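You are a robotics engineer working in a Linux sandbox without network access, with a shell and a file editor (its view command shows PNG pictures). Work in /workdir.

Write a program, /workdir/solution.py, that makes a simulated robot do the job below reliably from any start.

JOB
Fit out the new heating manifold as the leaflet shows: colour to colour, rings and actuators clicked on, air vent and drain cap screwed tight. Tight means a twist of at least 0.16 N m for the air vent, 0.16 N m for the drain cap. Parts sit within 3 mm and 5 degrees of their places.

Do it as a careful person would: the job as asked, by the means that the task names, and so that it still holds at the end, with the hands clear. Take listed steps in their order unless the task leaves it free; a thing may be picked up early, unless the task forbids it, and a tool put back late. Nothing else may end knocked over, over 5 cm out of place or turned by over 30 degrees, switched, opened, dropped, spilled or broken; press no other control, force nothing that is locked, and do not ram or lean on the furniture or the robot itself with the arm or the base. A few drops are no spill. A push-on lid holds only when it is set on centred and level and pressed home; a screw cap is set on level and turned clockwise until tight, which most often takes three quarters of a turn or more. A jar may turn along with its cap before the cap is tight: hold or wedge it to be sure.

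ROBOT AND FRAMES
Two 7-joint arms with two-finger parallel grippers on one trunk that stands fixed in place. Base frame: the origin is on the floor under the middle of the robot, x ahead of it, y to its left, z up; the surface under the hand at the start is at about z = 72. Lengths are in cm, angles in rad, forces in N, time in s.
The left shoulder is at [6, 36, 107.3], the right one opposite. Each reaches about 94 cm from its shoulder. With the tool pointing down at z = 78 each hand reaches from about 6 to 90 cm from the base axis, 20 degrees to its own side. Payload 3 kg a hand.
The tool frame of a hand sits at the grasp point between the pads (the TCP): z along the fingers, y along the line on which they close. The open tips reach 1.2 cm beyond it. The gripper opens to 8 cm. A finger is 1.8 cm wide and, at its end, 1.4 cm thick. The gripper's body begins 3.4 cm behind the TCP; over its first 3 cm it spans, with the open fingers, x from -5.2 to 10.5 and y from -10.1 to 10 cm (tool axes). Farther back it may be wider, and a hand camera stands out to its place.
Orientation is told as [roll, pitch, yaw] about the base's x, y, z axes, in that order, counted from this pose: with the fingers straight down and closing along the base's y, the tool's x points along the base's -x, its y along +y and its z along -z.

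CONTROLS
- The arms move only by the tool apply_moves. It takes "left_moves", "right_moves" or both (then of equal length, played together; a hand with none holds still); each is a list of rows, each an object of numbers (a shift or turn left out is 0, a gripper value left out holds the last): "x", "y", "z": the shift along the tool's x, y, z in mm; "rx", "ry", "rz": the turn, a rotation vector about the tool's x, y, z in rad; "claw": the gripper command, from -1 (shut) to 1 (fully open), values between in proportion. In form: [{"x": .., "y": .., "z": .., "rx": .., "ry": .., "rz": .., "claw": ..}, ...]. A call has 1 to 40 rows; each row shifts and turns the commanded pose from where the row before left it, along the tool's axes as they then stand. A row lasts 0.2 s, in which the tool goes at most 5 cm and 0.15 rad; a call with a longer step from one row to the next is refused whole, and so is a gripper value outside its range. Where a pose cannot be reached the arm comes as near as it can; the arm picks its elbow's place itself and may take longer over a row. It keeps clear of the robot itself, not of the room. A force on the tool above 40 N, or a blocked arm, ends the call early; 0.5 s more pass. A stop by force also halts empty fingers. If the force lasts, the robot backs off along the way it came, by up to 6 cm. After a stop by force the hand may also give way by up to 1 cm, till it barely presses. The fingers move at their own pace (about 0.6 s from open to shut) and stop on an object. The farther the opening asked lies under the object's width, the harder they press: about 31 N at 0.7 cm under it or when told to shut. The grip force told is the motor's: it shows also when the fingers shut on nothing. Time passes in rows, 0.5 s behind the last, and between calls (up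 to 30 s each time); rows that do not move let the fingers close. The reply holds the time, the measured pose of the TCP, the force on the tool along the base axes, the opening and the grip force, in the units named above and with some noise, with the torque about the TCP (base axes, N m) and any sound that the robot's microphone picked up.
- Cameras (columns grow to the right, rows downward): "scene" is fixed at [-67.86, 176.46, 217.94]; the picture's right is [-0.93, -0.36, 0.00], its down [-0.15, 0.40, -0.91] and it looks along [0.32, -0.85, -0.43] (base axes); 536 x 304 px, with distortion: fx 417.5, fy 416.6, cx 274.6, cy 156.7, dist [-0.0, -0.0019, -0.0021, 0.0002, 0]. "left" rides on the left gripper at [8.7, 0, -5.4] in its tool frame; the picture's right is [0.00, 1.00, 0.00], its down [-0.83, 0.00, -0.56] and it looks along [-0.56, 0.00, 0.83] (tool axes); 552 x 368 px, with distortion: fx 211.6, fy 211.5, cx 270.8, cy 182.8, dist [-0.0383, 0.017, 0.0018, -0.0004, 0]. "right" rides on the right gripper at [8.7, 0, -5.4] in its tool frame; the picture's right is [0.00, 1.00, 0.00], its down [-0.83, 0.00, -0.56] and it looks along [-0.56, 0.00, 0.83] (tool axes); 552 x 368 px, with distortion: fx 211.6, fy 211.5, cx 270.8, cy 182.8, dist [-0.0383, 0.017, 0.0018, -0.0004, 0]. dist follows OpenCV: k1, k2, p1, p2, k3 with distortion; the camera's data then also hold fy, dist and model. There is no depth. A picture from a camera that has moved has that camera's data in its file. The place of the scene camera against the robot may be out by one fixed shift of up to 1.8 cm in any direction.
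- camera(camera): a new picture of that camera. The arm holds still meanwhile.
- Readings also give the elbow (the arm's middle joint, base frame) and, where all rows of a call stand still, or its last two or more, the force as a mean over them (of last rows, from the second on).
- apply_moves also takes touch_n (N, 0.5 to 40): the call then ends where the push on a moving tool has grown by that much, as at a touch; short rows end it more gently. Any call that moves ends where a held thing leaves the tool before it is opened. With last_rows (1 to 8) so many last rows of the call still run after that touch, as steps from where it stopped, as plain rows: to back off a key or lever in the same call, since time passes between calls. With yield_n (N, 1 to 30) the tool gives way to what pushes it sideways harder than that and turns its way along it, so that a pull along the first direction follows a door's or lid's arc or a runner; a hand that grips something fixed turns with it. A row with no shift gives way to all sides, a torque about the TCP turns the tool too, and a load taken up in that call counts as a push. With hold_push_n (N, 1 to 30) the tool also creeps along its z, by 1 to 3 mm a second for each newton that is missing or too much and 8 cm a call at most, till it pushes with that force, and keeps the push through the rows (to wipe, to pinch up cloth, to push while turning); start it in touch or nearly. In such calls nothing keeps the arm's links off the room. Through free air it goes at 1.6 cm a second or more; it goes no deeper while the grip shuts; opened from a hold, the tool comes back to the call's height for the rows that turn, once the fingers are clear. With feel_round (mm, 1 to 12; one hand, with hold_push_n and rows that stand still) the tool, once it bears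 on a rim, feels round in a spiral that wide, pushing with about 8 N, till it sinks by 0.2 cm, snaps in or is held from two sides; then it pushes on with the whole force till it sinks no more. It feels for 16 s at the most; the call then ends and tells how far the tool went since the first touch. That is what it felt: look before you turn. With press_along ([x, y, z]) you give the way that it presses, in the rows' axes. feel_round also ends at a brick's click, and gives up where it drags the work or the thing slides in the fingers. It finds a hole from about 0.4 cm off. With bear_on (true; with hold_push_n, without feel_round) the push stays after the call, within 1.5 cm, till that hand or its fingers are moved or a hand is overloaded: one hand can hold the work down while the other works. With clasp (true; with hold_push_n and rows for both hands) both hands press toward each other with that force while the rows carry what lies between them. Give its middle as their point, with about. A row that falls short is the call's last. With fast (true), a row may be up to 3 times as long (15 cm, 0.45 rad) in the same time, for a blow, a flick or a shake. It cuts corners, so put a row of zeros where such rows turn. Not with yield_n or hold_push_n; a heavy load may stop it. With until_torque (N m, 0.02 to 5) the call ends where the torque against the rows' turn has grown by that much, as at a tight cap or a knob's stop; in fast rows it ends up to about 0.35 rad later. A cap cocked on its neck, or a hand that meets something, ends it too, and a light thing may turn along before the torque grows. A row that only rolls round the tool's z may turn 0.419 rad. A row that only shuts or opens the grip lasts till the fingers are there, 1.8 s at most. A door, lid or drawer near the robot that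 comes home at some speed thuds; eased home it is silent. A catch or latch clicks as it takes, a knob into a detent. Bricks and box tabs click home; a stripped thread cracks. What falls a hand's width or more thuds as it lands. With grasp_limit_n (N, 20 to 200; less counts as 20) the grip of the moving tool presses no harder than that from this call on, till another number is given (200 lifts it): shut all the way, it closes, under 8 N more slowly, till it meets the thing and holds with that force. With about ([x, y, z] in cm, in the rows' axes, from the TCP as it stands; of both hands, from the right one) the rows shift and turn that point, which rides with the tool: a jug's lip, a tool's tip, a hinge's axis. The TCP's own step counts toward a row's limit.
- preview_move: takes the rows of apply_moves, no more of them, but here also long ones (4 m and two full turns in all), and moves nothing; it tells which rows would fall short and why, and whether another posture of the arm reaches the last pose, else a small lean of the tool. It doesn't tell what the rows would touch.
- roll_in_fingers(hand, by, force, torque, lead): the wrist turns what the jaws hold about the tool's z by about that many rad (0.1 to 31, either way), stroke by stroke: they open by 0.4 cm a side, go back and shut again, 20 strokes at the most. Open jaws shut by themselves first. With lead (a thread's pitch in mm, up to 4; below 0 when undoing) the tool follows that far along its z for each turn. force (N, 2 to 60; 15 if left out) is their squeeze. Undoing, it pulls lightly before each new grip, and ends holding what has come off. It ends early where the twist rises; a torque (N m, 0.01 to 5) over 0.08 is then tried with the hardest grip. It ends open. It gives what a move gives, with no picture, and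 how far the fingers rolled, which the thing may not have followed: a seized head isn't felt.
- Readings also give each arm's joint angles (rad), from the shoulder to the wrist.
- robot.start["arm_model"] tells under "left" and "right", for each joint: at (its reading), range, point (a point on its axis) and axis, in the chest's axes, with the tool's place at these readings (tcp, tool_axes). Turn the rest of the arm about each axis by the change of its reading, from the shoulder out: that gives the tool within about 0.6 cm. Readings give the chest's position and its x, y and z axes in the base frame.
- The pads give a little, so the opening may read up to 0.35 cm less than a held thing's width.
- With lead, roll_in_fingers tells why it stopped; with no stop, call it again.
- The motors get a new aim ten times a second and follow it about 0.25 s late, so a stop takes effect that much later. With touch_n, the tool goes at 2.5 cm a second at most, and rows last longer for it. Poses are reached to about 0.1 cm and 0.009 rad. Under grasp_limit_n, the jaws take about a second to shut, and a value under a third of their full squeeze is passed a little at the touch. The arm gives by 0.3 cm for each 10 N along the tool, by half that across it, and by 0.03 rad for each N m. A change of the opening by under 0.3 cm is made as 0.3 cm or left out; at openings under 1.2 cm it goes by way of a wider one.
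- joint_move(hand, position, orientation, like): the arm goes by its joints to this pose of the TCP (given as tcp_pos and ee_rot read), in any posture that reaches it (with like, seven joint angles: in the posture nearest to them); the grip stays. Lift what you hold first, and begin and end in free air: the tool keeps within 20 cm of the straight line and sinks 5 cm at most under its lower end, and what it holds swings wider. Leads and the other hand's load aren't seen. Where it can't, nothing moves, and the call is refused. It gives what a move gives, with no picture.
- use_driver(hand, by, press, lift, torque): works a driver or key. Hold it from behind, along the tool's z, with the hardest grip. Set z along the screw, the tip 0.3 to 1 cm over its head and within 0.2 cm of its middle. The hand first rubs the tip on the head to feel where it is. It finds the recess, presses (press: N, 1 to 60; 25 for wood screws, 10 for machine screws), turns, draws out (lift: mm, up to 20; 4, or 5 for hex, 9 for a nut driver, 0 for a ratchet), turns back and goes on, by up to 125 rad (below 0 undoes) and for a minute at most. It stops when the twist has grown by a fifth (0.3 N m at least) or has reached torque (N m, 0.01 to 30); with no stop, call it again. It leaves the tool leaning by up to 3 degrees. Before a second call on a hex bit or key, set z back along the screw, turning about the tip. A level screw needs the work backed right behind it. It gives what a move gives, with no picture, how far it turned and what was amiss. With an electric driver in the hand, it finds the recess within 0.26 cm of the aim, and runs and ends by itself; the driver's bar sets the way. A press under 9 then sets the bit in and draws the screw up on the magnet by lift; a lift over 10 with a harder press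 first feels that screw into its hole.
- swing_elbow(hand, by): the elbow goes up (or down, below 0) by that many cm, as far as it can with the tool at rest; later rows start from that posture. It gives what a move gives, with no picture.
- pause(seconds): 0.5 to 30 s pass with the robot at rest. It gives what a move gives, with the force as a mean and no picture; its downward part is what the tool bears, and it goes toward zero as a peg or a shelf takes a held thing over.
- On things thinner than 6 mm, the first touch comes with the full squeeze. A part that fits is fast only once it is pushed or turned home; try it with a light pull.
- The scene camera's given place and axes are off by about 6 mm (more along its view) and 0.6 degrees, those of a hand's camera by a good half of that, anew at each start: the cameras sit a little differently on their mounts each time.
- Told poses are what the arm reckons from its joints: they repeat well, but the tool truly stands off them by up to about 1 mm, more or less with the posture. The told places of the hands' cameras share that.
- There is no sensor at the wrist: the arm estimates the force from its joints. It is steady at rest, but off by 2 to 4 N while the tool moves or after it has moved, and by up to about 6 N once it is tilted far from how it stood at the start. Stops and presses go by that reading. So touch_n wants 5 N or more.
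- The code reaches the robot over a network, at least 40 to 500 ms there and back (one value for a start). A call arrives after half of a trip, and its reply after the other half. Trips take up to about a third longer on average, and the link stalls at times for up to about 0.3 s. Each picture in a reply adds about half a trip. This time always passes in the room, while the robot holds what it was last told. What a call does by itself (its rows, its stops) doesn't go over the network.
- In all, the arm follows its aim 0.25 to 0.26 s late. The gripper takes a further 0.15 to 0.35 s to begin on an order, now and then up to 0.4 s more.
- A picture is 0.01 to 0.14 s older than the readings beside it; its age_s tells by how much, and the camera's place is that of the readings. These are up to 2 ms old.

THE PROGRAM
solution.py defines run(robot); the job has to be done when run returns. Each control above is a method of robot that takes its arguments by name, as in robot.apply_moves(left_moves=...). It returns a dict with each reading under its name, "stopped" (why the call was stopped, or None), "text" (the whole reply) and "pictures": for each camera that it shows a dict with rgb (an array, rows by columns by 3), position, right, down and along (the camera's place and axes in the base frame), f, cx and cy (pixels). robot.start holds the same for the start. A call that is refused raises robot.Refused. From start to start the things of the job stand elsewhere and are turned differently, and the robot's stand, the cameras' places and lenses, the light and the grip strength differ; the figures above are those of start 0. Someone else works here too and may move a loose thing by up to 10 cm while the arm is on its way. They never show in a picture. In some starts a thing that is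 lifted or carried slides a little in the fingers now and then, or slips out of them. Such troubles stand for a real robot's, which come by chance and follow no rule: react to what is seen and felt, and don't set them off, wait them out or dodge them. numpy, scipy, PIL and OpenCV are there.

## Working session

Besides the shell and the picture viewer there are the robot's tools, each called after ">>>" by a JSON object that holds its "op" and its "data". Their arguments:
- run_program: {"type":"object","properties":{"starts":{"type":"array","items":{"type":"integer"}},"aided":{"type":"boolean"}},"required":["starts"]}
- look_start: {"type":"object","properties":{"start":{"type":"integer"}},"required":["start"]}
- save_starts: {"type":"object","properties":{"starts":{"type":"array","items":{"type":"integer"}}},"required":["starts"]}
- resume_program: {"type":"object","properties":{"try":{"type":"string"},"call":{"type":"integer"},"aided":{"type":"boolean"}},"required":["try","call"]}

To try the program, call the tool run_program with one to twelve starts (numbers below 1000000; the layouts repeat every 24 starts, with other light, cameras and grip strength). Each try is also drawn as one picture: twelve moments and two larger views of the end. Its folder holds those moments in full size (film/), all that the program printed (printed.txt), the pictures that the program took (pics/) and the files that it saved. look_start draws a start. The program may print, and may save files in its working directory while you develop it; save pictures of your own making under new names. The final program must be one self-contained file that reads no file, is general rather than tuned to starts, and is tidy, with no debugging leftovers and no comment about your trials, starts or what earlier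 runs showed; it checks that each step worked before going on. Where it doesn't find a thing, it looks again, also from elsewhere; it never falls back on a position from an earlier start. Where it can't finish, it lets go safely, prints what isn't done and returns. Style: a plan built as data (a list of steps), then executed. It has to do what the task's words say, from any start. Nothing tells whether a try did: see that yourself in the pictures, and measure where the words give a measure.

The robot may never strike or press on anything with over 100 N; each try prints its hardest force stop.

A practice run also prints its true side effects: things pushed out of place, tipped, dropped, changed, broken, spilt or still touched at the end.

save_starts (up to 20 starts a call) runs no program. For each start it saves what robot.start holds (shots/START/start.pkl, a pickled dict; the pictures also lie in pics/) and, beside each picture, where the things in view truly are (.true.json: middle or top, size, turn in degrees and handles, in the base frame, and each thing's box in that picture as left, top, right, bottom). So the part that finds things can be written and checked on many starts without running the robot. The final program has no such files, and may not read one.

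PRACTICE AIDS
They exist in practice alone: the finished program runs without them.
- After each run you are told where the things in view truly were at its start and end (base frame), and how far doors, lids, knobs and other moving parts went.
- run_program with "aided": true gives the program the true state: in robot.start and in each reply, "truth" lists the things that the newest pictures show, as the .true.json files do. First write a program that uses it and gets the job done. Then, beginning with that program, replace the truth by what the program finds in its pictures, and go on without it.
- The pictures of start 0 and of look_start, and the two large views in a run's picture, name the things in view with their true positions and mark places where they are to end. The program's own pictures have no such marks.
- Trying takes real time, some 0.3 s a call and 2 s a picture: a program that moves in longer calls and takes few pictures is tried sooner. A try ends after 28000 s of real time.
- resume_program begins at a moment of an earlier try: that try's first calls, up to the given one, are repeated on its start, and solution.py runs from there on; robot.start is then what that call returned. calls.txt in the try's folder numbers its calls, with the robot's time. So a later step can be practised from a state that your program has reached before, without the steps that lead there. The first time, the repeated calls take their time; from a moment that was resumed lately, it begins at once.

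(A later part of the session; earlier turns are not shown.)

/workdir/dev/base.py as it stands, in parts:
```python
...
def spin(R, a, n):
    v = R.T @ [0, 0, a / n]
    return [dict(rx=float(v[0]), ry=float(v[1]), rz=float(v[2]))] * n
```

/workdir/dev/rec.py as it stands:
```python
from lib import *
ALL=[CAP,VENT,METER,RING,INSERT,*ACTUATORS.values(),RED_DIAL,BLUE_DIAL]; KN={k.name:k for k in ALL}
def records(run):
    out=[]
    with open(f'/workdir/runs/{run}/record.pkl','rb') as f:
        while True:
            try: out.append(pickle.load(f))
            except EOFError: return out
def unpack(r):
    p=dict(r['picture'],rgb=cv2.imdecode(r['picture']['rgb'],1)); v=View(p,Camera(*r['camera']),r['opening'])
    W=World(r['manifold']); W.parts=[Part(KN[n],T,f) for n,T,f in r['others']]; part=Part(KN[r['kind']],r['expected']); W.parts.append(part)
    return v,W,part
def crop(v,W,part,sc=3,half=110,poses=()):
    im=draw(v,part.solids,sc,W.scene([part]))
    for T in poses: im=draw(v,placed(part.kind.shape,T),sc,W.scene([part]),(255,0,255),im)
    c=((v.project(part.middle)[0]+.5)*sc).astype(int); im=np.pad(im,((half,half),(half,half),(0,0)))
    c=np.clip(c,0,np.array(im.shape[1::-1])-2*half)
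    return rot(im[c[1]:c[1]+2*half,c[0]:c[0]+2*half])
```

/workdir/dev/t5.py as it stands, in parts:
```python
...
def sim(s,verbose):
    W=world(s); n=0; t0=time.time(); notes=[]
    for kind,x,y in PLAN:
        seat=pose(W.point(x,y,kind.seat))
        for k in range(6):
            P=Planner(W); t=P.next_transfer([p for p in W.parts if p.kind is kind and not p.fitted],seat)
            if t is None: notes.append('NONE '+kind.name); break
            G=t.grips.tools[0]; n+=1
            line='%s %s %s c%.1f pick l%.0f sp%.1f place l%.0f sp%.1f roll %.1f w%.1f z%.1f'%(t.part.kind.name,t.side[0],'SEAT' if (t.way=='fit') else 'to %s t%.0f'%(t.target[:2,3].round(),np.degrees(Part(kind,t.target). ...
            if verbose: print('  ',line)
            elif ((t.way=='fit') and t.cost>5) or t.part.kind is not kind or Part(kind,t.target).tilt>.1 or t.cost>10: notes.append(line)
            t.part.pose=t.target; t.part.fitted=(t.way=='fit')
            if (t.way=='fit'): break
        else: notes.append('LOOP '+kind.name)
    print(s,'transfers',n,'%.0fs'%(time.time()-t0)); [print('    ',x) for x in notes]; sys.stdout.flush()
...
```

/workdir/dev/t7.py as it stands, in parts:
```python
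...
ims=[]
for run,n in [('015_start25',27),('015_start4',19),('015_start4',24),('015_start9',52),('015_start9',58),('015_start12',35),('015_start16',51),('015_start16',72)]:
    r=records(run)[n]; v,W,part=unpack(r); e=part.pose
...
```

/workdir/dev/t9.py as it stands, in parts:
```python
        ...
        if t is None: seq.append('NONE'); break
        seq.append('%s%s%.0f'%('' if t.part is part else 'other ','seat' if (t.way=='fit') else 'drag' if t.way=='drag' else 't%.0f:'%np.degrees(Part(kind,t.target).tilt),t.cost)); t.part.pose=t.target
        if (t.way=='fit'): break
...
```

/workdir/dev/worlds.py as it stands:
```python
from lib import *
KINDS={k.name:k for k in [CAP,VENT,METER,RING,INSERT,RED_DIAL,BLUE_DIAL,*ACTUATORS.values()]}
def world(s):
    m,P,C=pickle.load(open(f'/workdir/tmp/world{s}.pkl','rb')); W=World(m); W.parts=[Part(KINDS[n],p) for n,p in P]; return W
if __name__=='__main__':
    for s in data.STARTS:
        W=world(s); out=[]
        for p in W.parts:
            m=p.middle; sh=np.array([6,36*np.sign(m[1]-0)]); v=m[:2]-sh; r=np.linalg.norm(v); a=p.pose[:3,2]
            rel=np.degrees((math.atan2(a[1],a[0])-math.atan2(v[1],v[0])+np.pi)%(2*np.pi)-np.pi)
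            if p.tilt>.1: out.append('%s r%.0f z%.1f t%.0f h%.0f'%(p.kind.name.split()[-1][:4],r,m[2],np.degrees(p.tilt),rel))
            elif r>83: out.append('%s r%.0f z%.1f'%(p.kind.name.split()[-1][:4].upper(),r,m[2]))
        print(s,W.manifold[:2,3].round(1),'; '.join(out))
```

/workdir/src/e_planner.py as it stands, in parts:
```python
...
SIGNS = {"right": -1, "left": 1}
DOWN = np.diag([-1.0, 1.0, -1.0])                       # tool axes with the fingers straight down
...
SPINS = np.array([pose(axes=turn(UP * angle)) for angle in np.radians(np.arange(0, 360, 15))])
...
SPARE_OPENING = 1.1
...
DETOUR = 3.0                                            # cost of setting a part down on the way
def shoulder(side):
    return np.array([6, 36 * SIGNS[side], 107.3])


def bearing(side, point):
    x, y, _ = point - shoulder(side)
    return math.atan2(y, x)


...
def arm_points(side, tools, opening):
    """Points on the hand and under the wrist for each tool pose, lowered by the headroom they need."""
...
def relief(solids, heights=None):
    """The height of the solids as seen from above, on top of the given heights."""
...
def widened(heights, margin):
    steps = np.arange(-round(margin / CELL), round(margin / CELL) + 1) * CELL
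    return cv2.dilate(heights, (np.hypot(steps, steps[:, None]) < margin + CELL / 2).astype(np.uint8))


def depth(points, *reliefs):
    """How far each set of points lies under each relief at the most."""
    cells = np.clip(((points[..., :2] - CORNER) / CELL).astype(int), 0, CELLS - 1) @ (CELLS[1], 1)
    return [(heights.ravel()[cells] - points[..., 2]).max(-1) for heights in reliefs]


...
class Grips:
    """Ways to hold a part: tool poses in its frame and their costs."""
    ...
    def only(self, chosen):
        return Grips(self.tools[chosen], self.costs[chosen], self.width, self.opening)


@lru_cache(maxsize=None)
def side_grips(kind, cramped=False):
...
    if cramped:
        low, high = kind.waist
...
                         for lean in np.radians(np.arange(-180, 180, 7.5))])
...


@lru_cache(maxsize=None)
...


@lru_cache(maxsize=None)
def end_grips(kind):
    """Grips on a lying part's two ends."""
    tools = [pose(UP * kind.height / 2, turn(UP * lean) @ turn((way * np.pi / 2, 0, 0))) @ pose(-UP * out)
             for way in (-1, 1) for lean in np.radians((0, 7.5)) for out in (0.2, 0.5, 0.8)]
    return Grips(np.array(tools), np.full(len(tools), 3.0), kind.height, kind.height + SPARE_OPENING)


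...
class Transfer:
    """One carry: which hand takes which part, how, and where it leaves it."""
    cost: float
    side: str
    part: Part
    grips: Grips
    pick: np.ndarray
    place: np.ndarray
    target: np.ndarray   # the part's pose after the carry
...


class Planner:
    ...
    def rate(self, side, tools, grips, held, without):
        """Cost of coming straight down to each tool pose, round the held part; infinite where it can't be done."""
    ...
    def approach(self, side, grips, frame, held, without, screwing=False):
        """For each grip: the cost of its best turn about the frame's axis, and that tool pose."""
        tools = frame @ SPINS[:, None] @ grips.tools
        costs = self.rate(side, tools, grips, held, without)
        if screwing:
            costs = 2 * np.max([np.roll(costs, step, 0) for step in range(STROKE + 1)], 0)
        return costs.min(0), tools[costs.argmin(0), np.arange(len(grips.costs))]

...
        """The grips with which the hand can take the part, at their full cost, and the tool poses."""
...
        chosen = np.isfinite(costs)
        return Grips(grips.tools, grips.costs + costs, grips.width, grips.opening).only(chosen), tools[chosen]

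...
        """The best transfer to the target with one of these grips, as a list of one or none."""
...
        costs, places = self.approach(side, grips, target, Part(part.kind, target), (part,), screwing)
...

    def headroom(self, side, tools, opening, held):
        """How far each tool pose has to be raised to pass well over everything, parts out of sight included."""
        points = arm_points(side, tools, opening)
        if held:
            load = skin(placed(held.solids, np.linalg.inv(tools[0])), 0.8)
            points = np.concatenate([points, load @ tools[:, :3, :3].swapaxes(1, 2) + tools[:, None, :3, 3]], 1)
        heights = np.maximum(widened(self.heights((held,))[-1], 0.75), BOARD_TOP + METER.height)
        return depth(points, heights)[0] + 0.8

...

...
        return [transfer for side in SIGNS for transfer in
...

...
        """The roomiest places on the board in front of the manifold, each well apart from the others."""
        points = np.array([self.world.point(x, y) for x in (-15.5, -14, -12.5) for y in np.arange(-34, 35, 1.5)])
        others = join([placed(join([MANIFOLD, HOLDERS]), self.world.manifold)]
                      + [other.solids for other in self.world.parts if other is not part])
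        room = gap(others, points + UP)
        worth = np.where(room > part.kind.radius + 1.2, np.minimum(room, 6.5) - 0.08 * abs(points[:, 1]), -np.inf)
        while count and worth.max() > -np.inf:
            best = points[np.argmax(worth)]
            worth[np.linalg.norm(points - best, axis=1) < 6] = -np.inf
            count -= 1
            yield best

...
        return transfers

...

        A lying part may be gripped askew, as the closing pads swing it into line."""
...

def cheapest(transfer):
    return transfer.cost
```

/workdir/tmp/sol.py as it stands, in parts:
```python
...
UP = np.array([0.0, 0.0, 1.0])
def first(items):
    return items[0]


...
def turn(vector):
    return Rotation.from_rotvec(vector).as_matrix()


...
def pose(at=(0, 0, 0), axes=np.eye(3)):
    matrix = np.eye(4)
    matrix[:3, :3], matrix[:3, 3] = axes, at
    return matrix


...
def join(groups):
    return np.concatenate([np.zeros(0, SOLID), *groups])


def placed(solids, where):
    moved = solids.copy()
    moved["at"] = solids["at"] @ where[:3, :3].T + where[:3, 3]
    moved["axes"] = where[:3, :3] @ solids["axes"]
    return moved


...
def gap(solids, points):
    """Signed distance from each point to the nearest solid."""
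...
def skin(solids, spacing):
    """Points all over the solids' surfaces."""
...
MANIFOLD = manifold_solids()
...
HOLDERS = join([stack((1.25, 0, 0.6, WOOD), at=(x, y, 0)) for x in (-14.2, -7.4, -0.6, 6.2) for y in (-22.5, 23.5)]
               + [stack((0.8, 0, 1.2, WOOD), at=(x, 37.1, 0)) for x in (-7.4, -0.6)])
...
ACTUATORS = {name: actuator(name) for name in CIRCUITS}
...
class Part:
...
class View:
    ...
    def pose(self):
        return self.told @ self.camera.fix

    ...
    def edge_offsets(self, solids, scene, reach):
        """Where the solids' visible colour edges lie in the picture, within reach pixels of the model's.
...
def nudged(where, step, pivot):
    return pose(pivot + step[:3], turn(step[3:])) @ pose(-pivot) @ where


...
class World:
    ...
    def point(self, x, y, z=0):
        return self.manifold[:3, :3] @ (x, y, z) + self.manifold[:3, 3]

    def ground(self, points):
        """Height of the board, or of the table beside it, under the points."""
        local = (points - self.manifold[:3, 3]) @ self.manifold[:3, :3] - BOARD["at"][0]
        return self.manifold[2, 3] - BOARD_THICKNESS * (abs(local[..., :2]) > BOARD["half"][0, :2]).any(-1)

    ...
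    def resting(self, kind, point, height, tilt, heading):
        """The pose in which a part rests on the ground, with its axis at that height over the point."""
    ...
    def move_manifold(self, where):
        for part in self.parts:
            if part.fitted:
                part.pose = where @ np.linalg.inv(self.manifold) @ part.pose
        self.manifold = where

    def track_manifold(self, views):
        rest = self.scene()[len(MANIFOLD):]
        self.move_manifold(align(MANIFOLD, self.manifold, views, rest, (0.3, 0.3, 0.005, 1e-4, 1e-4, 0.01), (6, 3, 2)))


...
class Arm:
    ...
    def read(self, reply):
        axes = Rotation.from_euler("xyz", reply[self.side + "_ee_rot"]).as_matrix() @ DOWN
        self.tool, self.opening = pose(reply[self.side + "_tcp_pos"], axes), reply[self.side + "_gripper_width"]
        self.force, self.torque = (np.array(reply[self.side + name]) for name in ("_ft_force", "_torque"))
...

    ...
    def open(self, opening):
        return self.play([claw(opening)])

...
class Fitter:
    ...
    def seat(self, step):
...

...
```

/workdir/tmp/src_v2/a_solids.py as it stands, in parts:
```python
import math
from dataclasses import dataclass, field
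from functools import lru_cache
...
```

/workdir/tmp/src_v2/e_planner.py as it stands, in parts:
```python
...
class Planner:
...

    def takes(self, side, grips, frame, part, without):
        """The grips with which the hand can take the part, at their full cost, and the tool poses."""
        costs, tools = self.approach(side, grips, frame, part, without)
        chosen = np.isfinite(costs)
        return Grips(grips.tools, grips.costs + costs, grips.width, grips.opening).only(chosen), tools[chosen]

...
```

```bash
cd /workdir && python3 - <<'E'
p='src/e_planner.py'; s=open(p).read()
old=s[s.index('@lru_cache(maxsize=None)\ndef side_grips'):s.index('@lru_cache(maxsize=None)\ndef end_grips')]
new='''@lru_cache(maxsize=None)
def side_grips(kind, cramped=False):
    """Grips across a part, at any lean to its axis; cramped ones open less and may use the pads' corners."""
    heights = {height: 0.3 * rank for rank, height in enumerate(kind.grips)}
    pads = {(0, 0.2): 0.05, (0, 0.5): 0, (0, 0.8): 0.4}
    if cramped:
        low, high = kind.waist
        heights = dict(zip(np.linspace(low + 0.35, high - 0.35, 5), (2, 1, 0.5, 1, 2))) | heights
        pads |= {(-0.55, 0.85): 2, (0.55, 0.85): 2}
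    tools, costs = zip(*[(pose(UP * height, turn((0, lean, 0)) @ DOWN) @ pose((-x, 0, -z)), first_cost + second_cost)
                         for height, first_cost in heights.items() for (x, z), second_cost in pads.items()
                         for lean in np.radians(np.arange(-180, 180, 7.5))])
    return Grips(np.array(tools), np.array(costs), kind.width, 2 * kind.girth + SPARE_OPENING - 0.4 * cramped)


@lru_cache(maxsize=None)
def fingertips():
    """Poses of the shut hand in which its lowest edge is just over a point."""
    leans = np.radians(np.arange(-45, 46, 7.5))
    tools = [pose(UP * 0.25, turn((0, lean, 0)) @ DOWN) @ pose((0.9 * np.sign(lean), 0, -1.2)) for lean in leans]
    return Grips(np.array(tools), np.zeros(len(tools)), 0, 0)


'''
s=s.replace(old,new)
s=s.replace('''    target: np.ndarray   # the part's pose after the carry
    to_seat: bool
''','''    target: np.ndarray   # the part's pose after the carry
    way: str             # fit, set down or drag
''')
old=s[s.index('    def carry(self'):s.index('    def headroom(self')]
new='''    def carry(self, side, part, grips, picks, target, way):
        """The best transfer to the target with one of these grips, as a list of one or none."""
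        screwing = way == "fit" and part.kind.fastening == "screw"
        costs, places = self.approach(side, grips, target, Part(part.kind, target), (part,), screwing)
        costs = costs + grips.costs
        return [Transfer(costs[best], side, part, grips.only([best]), picks[best], places[best], target, way)
                for best in np.argsort(costs)[:1] if costs[best] < np.inf]

'''
s=s.replace(old,new)
old=s[s.index('    def direct(self'):s.index('def cheapest(')]
new='''    def direct(self, part, frame, seat):
        """Transfers that take the part from the frame straight to the seat."""
        return [transfer for side in SIGNS for transfer in
                self.carry(side, part, *self.takes(side, side_grips(part.kind), frame, part, (part,)), seat, "fit")]

    def spots(self, part, count=5):
        """The roomiest places on the board in front of the manifold, each well apart from the others."""
        points = np.array([self.world.point(x, y) for x in (-15.5, -14, -12.5) for y in np.arange(-34, 35, 1.5)])
        others = join([placed(join([MANIFOLD, HOLDERS]), self.world.manifold)]
                      + [other.solids for other in self.world.parts if other is not part])
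        room = gap(others, points + UP)
        worth = np.where(room > part.kind.radius + 1.2, np.minimum(room, 6.5) - 0.08 * abs(points[:, 1]), -np.inf)
        while count and worth.max() > -np.inf:
            best = points[np.argmax(worth)]
            worth[np.linalg.norm(points - best, axis=1) < 6] = -np.inf
            count -= 1
            yield best

    def set_down(self, side, part, grips, picks, heading=None):
        """Transfers that leave the part on a free spot: upright, or lying at that heading from the shoulder."""
        kind, transfers = part.kind, []
        for spot in self.spots(part) if len(picks) else ():
            tilt, yaw = (0, 0) if heading is None else (np.radians(kind.side_rests[-1]), bearing(side, spot) + heading)
            target = self.world.resting(kind, spot, kind.height / 2, tilt, yaw)
            transfers += self.carry(side, part, grips, picks, target, "set down")
        return transfers

    def ways(self, kind, frame, cramped):
        """Grips, their frame and the heading in which the part is left, the most useful first.

        A lying part may be gripped askew, as the closing pads swing it into line."""
        sides, axis, middle = side_grips(kind, cramped), frame[:3, 2], Part(kind, frame).middle
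        yield from ((grips, frame, None) for grips in (side_grips(kind), side_grips(kind, True)))
        yield sides, frame, np.pi
        if axis[2] < -0.4:
            yield side_grips(kind, True), frame, 0
        elif axis[2] < 0.4:
            level = nudged(frame, np.r_[0, 0, 0, np.cross(axis, -UP) * axis[2]], middle)
            holds = [(end_grips(kind), level)] * (cramped or kind not in ACTUATORS.values()) + [(sides, frame)]
            yield from ((grips, nudged(where, np.r_[0, 0, 0, UP * skew], middle), np.pi)
                        for skew in (0, 0.25, -0.25, 0.5, -0.5) for grips, where in holds)

    def aside(self, part, frame, without, cramped=False, only_upright=False):
        """Transfers that take the part from the frame to a free spot: upright if it can be done, else lying."""
        for grips, where, heading in self.ways(part.kind, frame, cramped):
            if only_upright and heading is not None:
                break
            held = Part(part.kind, frame)
            transfers = [transfer for side in SIGNS for transfer in
                         self.set_down(side, part, *self.takes(side, grips, where, held, without), heading)]
            if transfers:
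                return transfers
        return []

    def unblock(self, part, involved=()):
        """Transfers that clear away a loose part that is in the way of taking this one."""
        loose = tuple(other for other in self.world.parts if not other.fitted)
        for wish in sorted(self.aside(part, part.pose, loose), key=cheapest)[:1]:
            points = arm_points(wish.side, wish.pick[None], wish.grips.opening)
            for other in loose:
                if other not in involved + (part,) and depth(points, widened(relief(other.solids), 0.45))[0] > 0:
                    transfers = self.aside(other, other.pose, (other,)) or self.unblock(other, involved + (part,))
                    if transfers:
                        return transfers
        return []

    def drags(self, part):
        """Transfers that slide the part under the shut fingertips to where it can be gripped."""
        top = pose(np.r_[part.middle[:2], relief(part.solids).max()])
        scene, outside = self.world.scene([part]), skin(part.solids, 0.4)
        for side in SIGNS:
            tools = (top @ SPINS[:, None] @ fingertips().tools).reshape(-1, 4, 4)
            costs = self.rate(side, tools, fingertips(), part, (part,))
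            tools, costs = tools[costs < np.inf], costs[costs < np.inf]
            for shift in [length * spin[:3, 0] for length in (2.5, 5, 8) for spin in SPINS[::2] if len(tools)]:
                target = pose(shift) @ part.pose
                way = np.linspace(0.2, 1, 5)[:, None] * shift
                if gap(scene, outside + way[:, None]).min() < -0.15 or np.ptp(self.world.ground(part.middle + way)):
                    continue
                total = costs + np.max([self.rate(side, pose(by) @ tools, fingertips(), part, (part,)) for by in way], 0)
                if total.min() < np.inf and self.aside(part, target, (part,)):
                    pick = tools[total.argmin()]
                    return [Transfer(total.min(), side, part, fingertips(), pick, pose(shift) @ pick, target, "drag")]
        return []

    def onward(self, transfer, seat):
        """The least cost of bringing a part to the seat from where the transfer leaves it."""
        part, frame = transfer.part, transfer.target
        costs = [later.cost for later in self.direct(part, frame, seat)]
        if not costs and frame[2, 2] < 0.9:
            costs = [2 * DETOUR + later.cost for later in self.aside(part, frame, (part,), only_upright=True)]
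        return min(costs, default=30)

    def next_transfer(self, parts, seat):
        """The next carry on the cheapest way of bringing one of the parts to the seat, or None."""
        transfers = [transfer for part in parts for transfer in self.direct(part, part.pose, seat)]
        if all(transfer.cost > DETOUR for transfer in transfers):
            for part in parts:
                for transfer in sorted(self.aside(part, part.pose, (part,)), key=cheapest)[:6]:
                    transfer.cost = DETOUR + (transfer.cost + self.onward(transfer, seat)) / 2
                    transfers.append(transfer)
        for remedy in (self.unblock, lambda part: self.aside(part, part.pose, (part,), cramped=True), self.drags):
            for part in parts:
                transfers = transfers or remedy(part)
        return min(transfers, key=cheapest, default=None)


'''
s=s.replace(old,new)
s=s.replace('''    def takes(self, side, grips, frame, part, without):
        """The grips with which the hand can take the part, at their full cost, and the tool poses."""
        costs, tools = self.approach(side, grips, frame, part, without)''','''    def takes(self, side, grips, frame, held, without):
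        """The grips with which the hand can take the part, at their full cost, and the tool poses."""
        costs, tools = self.approach(side, grips, frame, held, without)''')
s=s.replace('''        return [transfer for side in SIGNS for transfer in
                self.carry(side, part, *self.takes(side, side_grips(part.kind), frame, part, (part,)), seat, "fit")]''','''        grips, held = side_grips(part.kind), Part(part.kind, frame)
        return [transfer for side in SIGNS for transfer in
                self.carry(side, part, *self.takes(side, grips, frame, held, (part,)), seat, "fit")]''')
open(p,'w').write(s)
for f in ('dev/t5.py','dev/t9.py'):
    s=open(f).read().replace("t.to_seat","(t.way=='fit')").replace("getattr(t,'drag',0)","t.way=='drag'")
    open(f,'w').write(s)
E
cd dev; export OMP_NUM_THREADS=1; python3 -c "
from lib import *
print(fingertips().tools[[0,6,12]]@np.array([[.9,0,1.2,1],[-.9,0,1.2,1]]).T)" | tr -d '\n' | tr -s ' '; echo; time python3 t5.py v 0 | cut -c1-120
```

```text
[[[ 0. 1.27279221] [ 0. 0. ] [ 0.25 1.52279221] [ 1. 1. ]] [[-0.9 0.9 ] [ 0. 0. ] [ 0.25 0.25 ] [ 1. 1. ]] [[-1.27279221 0. ] [ 0. 0. ] [ 1.52279221 0.25 ] [ 1. 1. ]]]
   drain cap r SEAT c0.7 pick l15 sp16.6 place l15 sp7.7 roll 1.9 w2.7 z1.6
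   air vent r to [67.  1.] t90 c5.7 pick l0 sp2.6 place l0 sp11.7 roll -0.0 w3.0 z3.4
   air vent l to [63.  6.] t0 c4.9 pick l45 sp14.0 place l45 sp22.9 roll -0.7 w3.0 z3.8
   air vent r SEAT c0.4 pick l8 sp11.1 place l8 sp2.4 roll 1.4 w3.0 z3.9
   flow meter l SEAT c0.9 pick l22 sp5.0 place l23 sp3.1 roll -0.5 w1.2 z5.1
   flow meter r SEAT c0.8 pick l15 sp13.8 place l15 sp1.9 roll 0.1 w1.2 z5.1
   flow meter r SEAT c0.4 pick l15 sp17.7 place l15 sp2.6 roll 0.8 w1.2 z5.1
   flow meter r SEAT c0.1 pick l8 sp2.5 place l8 sp2.7 roll 0.5 w1.2 z5.1
   locking ring l SEAT c1.3 pick l23 sp14.5 place l23 sp3.0 roll -0.5 w2.8 z1.7
   locking ring l to [63.  6.] t0 c3.7 pick l0 sp15.8 place l0 sp14.5 roll -0.3 w2.8 z1.5
   locking ring r SEAT c1.4 pick l15 sp12.9 place l15 sp1.5 roll 0.4 w2.8 z1.8
   locking ring l to [63. -6.] t0 c6.5 pick l24 sp1.2 place l38 sp5.2 roll -1.2 w2.8 z2.0
   locking ring r SEAT c0.8 pick l15 sp18.7 place l15 sp3.2 roll 0.5 w2.8 z1.8
   locking ring l to [92. 21.] t0 c4.1 pick l38 sp1.8 place l38 sp1.0 roll -2.8 w0.0 z1.7
   locking ring l to [63. -6.] t0 c5.1 pick l38 sp0.6 place l38 sp5.0 roll -1.2 w2.8 z1.6
   locking ring r SEAT c0.1 pick l8 sp16.9 place l8 sp2.5 roll 0.5 w2.8 z1.5
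   valve insert l SEAT c0.3 pick l0 sp3.4 place l0 sp3.7 roll -0.9 w1.9 z3.0
   valve insert l SEAT c0.8 pick l8 sp3.7 place l7 sp3.2 roll -0.8 w1.9 z3.3
   valve insert l SEAT c1.1 pick l15 sp12.6 place l15 sp3.2 roll -0.5 w1.9 z3.3
   valve insert r SEAT c1.1 pick l15 sp2.5 place l15 sp11.5 roll 0.8 w1.9 z3.3
   red actuator r SEAT c0.1 pick l8 sp9.5 place l8 sp3.8 roll 0.8 w3.7 z4.6
   yellow actuator r to [63. -6.] t0 c7.2 pick l37 sp12.2 place l53 sp8.1 roll 1.1 w3.7 z3.7
   yellow actuator r SEAT c0.0 pick l0 sp15.5 place l0 sp4.3 roll 0.9 w3.7 z4.6
   green actuator r SEAT c0.1 pick l8 sp2.9 place l8 sp8.3 roll 0.7 w3.7 z4.6
   blue actuator r SEAT c0.0 pick l0 sp14.4 place l0 sp8.0 roll 0.7 w3.7 z4.6
   red thermometer l SEAT c0.8 pick l15 sp7.8 place l15 sp2.5 roll -0.8 w3.5 z3.0
   blue thermometer l SEAT c0.0 pick l0 sp16.1 place l0 sp6.1 roll -0.7 w3.5 z2.8
0 transfers 27 37s
real	0m37.691s
user	0m33.420s
sys	0m4.248s
```

```bash
cd /workdir && python3 - <<'E'
p='src/e_planner.py'; s=open(p).read()
s=s.replace('''def side_grips(kind, cramped=False):
    """Grips across a part, at any lean to its axis; cramped ones open less and may use the pads' corners."""''','''def side_grips(kind, corners=False):
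    """Grips across a part at any lean to its axis; with corners, also anywhere on its waist and on the pads."""''')
s=s.replace('''    if cramped:
        low, high = kind.waist''','''    if corners:
        low, high = kind.waist''')
s=s.replace(" + SPARE_OPENING - 0.4 * cramped)"," + SPARE_OPENING)")
s=s.replace('''        sides, axis, middle = side_grips(kind, cramped), frame[:3, 2], Part(kind, frame).middle
        yield from ((grips, frame, None) for grips in (side_grips(kind), side_grips(kind, True)))
        yield sides, frame, np.pi
        if axis[2] < -0.4:
            yield side_grips(kind, True), frame, 0
''','''        sides, corners = side_grips(kind), side_grips(kind, True)
        if cramped:
            sides = corners = replace(corners, opening=corners.opening - 0.45)
        axis, middle = frame[:3, 2], Part(kind, frame).middle
        yield from ((sides, frame, None), (corners, frame, None), (sides, frame, np.pi))
        if axis[2] < -0.4:
            yield corners, frame, 0
''')
s=s.replace('''        scene, outside = self.world.scene([part]), skin(part.solids, 0.4)
''','''        scene, outside, transfers = self.world.scene([part]), skin(part.solids, 0.4), []
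''')
s=s.replace('''                if total.min() < np.inf and self.aside(part, target, (part,)):
                    pick = tools[total.argmin()]
                    return [Transfer(total.min(), side, part, fingertips(), pick, pose(shift) @ pick, target, "drag")]
        return []
''','''                pick, cost = tools[total.argmin()], total.min() + 0.3 * np.linalg.norm(shift)
                transfers += [Transfer(cost + later.cost, side, part, fingertips(), pick, pose(shift) @ pick, target, "drag")
                              for later in (self.aside(part, target, (part,)) if cost < np.inf else ())]
        return transfers
''')
open(p,'w').write(s)
p='src/a_solids.py'; s=open(p).read().replace("dataclass, field","dataclass, field, replace"); open(p,'w').write(s)
E
cd dev; export OMP_NUM_THREADS=1; python3 -c "import lib"; (python3 t5.py v 0 | grep -A2 w0.0 | cut -c1-120;  python3 t9.py 1 60 ) > ../tmp/o1.txt 2>&1 & sleep 2; cd /workdir/dev; timeout 560 python3 t9.py 2 80 > ../tmp/o2.txt 2>&1; cat ../tmp/o1.txt ../tmp/o2.txt | cut -c1-150
```

```text
   locking ring l to [92. 21.] t0 c8.9 pick l38 sp1.8 place l38 sp1.0 roll -2.8 w0.0 z1.7
   locking ring l to [63. -6.] t0 c5.1 pick l38 sp0.6 place l38 sp5.0 roll -1.2 w2.8 z1.6
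   locking ring r SEAT c0.1 pick l8 sp16.9 place l8 sp2.5 roll 0.5 w2.8 z1.5
valve insert tilt 80 at 8.4 -19.9 head 341 dy -1 ['drag5', 't80:8', 't0:5', 'seat0']
valve insert tilt 80 at 7.4 18.3 head 319 dy -1 ['drag4', 't80:8', 't0:5', 'seat0']
valve insert tilt 80 at -7.4 4.8 head 302 dy -1 ['drag7', 't80:8', 't0:5', 'seat0']
valve insert tilt 80 at 9.2 7.0 head 250 dy 5 ['NONE']
drain cap tilt 0 at 9.1 -12.0 head 269 dy -5 ['NONE']
blue actuator tilt 90 at 10.0 -13.3 head 306 dy -1 ['NONE']
valve insert tilt 80 at 8.8 2.2 head 278 dy 9 ['NONE']
air vent tilt 90 at 8.5 -19.4 head 184 dy -0 ['other t0:0', 't90:7', 't0:5', 'seat1']
locking ring tilt 90 at 8.9 -2.3 head 301 dy 5 ['NONE']
blue thermometer tilt 49 at 8.9 10.7 head 300 dy -1 ['NONE']
bad 6 of 60
flow meter tilt 78 at 8.2 -14.3 head 231 dy -0 ['NONE']
flow meter tilt 97 at -10.7 8.1 head 79 dy 5 ['drag3', 't97:9', 't0:6', 'seat0']
valve insert tilt 80 at 9.6 13.2 head 226 dy -5 ['NONE']
flow meter tilt 97 at 8.4 20.4 head 88 dy -1 ['drag4', 't97:10', 't0:6', 'seat1']
valve insert tilt 80 at -4.0 -17.0 head 19 dy -1 ['drag6', 't80:8', 't0:5', 'seat0']
locking ring tilt 180 at -17.3 23.7 head 233 dy -1 ['t90:21', 't90:7', 't0:6', 'seat2']
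locking ring tilt 0 at 7.5 -5.2 head 187 dy -5 ['NONE']
flow meter tilt 78 at 8.1 -18.2 head 300 dy -1 ['drag7', 't97:10', 't0:6', 'seat1']
red thermometer tilt 90 at 9.4 8.1 head 213 dy -6 ['NONE']
flow meter tilt 97 at -16.8 24.2 head 304 dy -1 ['other t0:0', 'other t0:0', 't97:11', 't0:6', 'seat1']
```

```bash
cd /workdir/dev && export OMP_NUM_THREADS=1 && cat > t10.py <<'E'
from rec import *
def sh(W,v):
    f=v.edge_offsets(placed(MANIFOLD,W.manifold),W.scene()[len(MANIFOLD):],2)
    return (round(float((f[:,7]*(abs(f[:,6])<1.2)).mean()),2),len(f)) if len(f) else (0,0)
for run in ('015_start9','015_start12','015_start16'):
    R=records(run); good=[];bad=[]
    for i,r in enumerate(R[:-1]):
        if r['what']=='hold' and R[i+1]['what']=='seated':
            v,W,part=unpack(r); W.track_manifold([v]); good.append(sh(W,v))
            W.move_manifold(pose([(0,5,0),(2,1,0),(-3,-4,0)][i%3])@W.manifold); part.pose=r['expected']; W.track_manifold([v]); bad.append(sh(W,v))
    print(run,'good',[g[0] for g in good],'n',min(g[1] for g in good)); print('   bad',[g[0] for g in bad])
E
python3 t10.py
```

```text
015_start9 good [0.69, 0.7, 0.68, 0.8, 0.78, 0.74, 0.61, 0.77, 0.75, 0.73, 0.6, 0.64, 0.73, 0.59, 0.67, 0.57, 0.69, 0.57, 0.54, 0.47] n 990
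   bad [0.08, 0.06, 0.06, 0.42, 0.44, 0.41, 0.5, 0.59, 0.06, 0.07, 0.06, 0.08, 0.06, 0.34, 0.06, 0.06, 0.1, 0.09, 0.08, 0.04]
015_start12 good [0.7, 0.59, 0.71, 0.78, 0.71, 0.73, 0.71, 0.72, 0.79, 0.73, 0.59, 0.65, 0.72, 0.76, 0.58, 0.61, 0.43, 0.7, 0.51, 0.45] n 938
   bad [0.07, 0.09, 0.06, 0.06, 0.05, 0.06, 0.06, 0.05, 0.06, 0.06, 0.05, 0.04, 0.04, 0.05, 0.3, 0.06, 0.05, 0.46, 0.21, 0.14]
015_start16 good [0.78, 0.62, 0.7, 0.82, 0.79, 0.74, 0.71, 0.82, 0.77, 0.75, 0.58, 0.71, 0.71, 0.61, 0.58, 0.57, 0.68, 0.62, 0.71, 0.47] n 981
   bad [0.05, 0.08, 0.09, 0.47, 0.07, 0.06, 0.06, 0.07, 0.44, 0.41, 0.35, 0.56, 0.56, 0.03, 0.07, 0.21, 0.37, 0.29, 0.38, 0.14]
```

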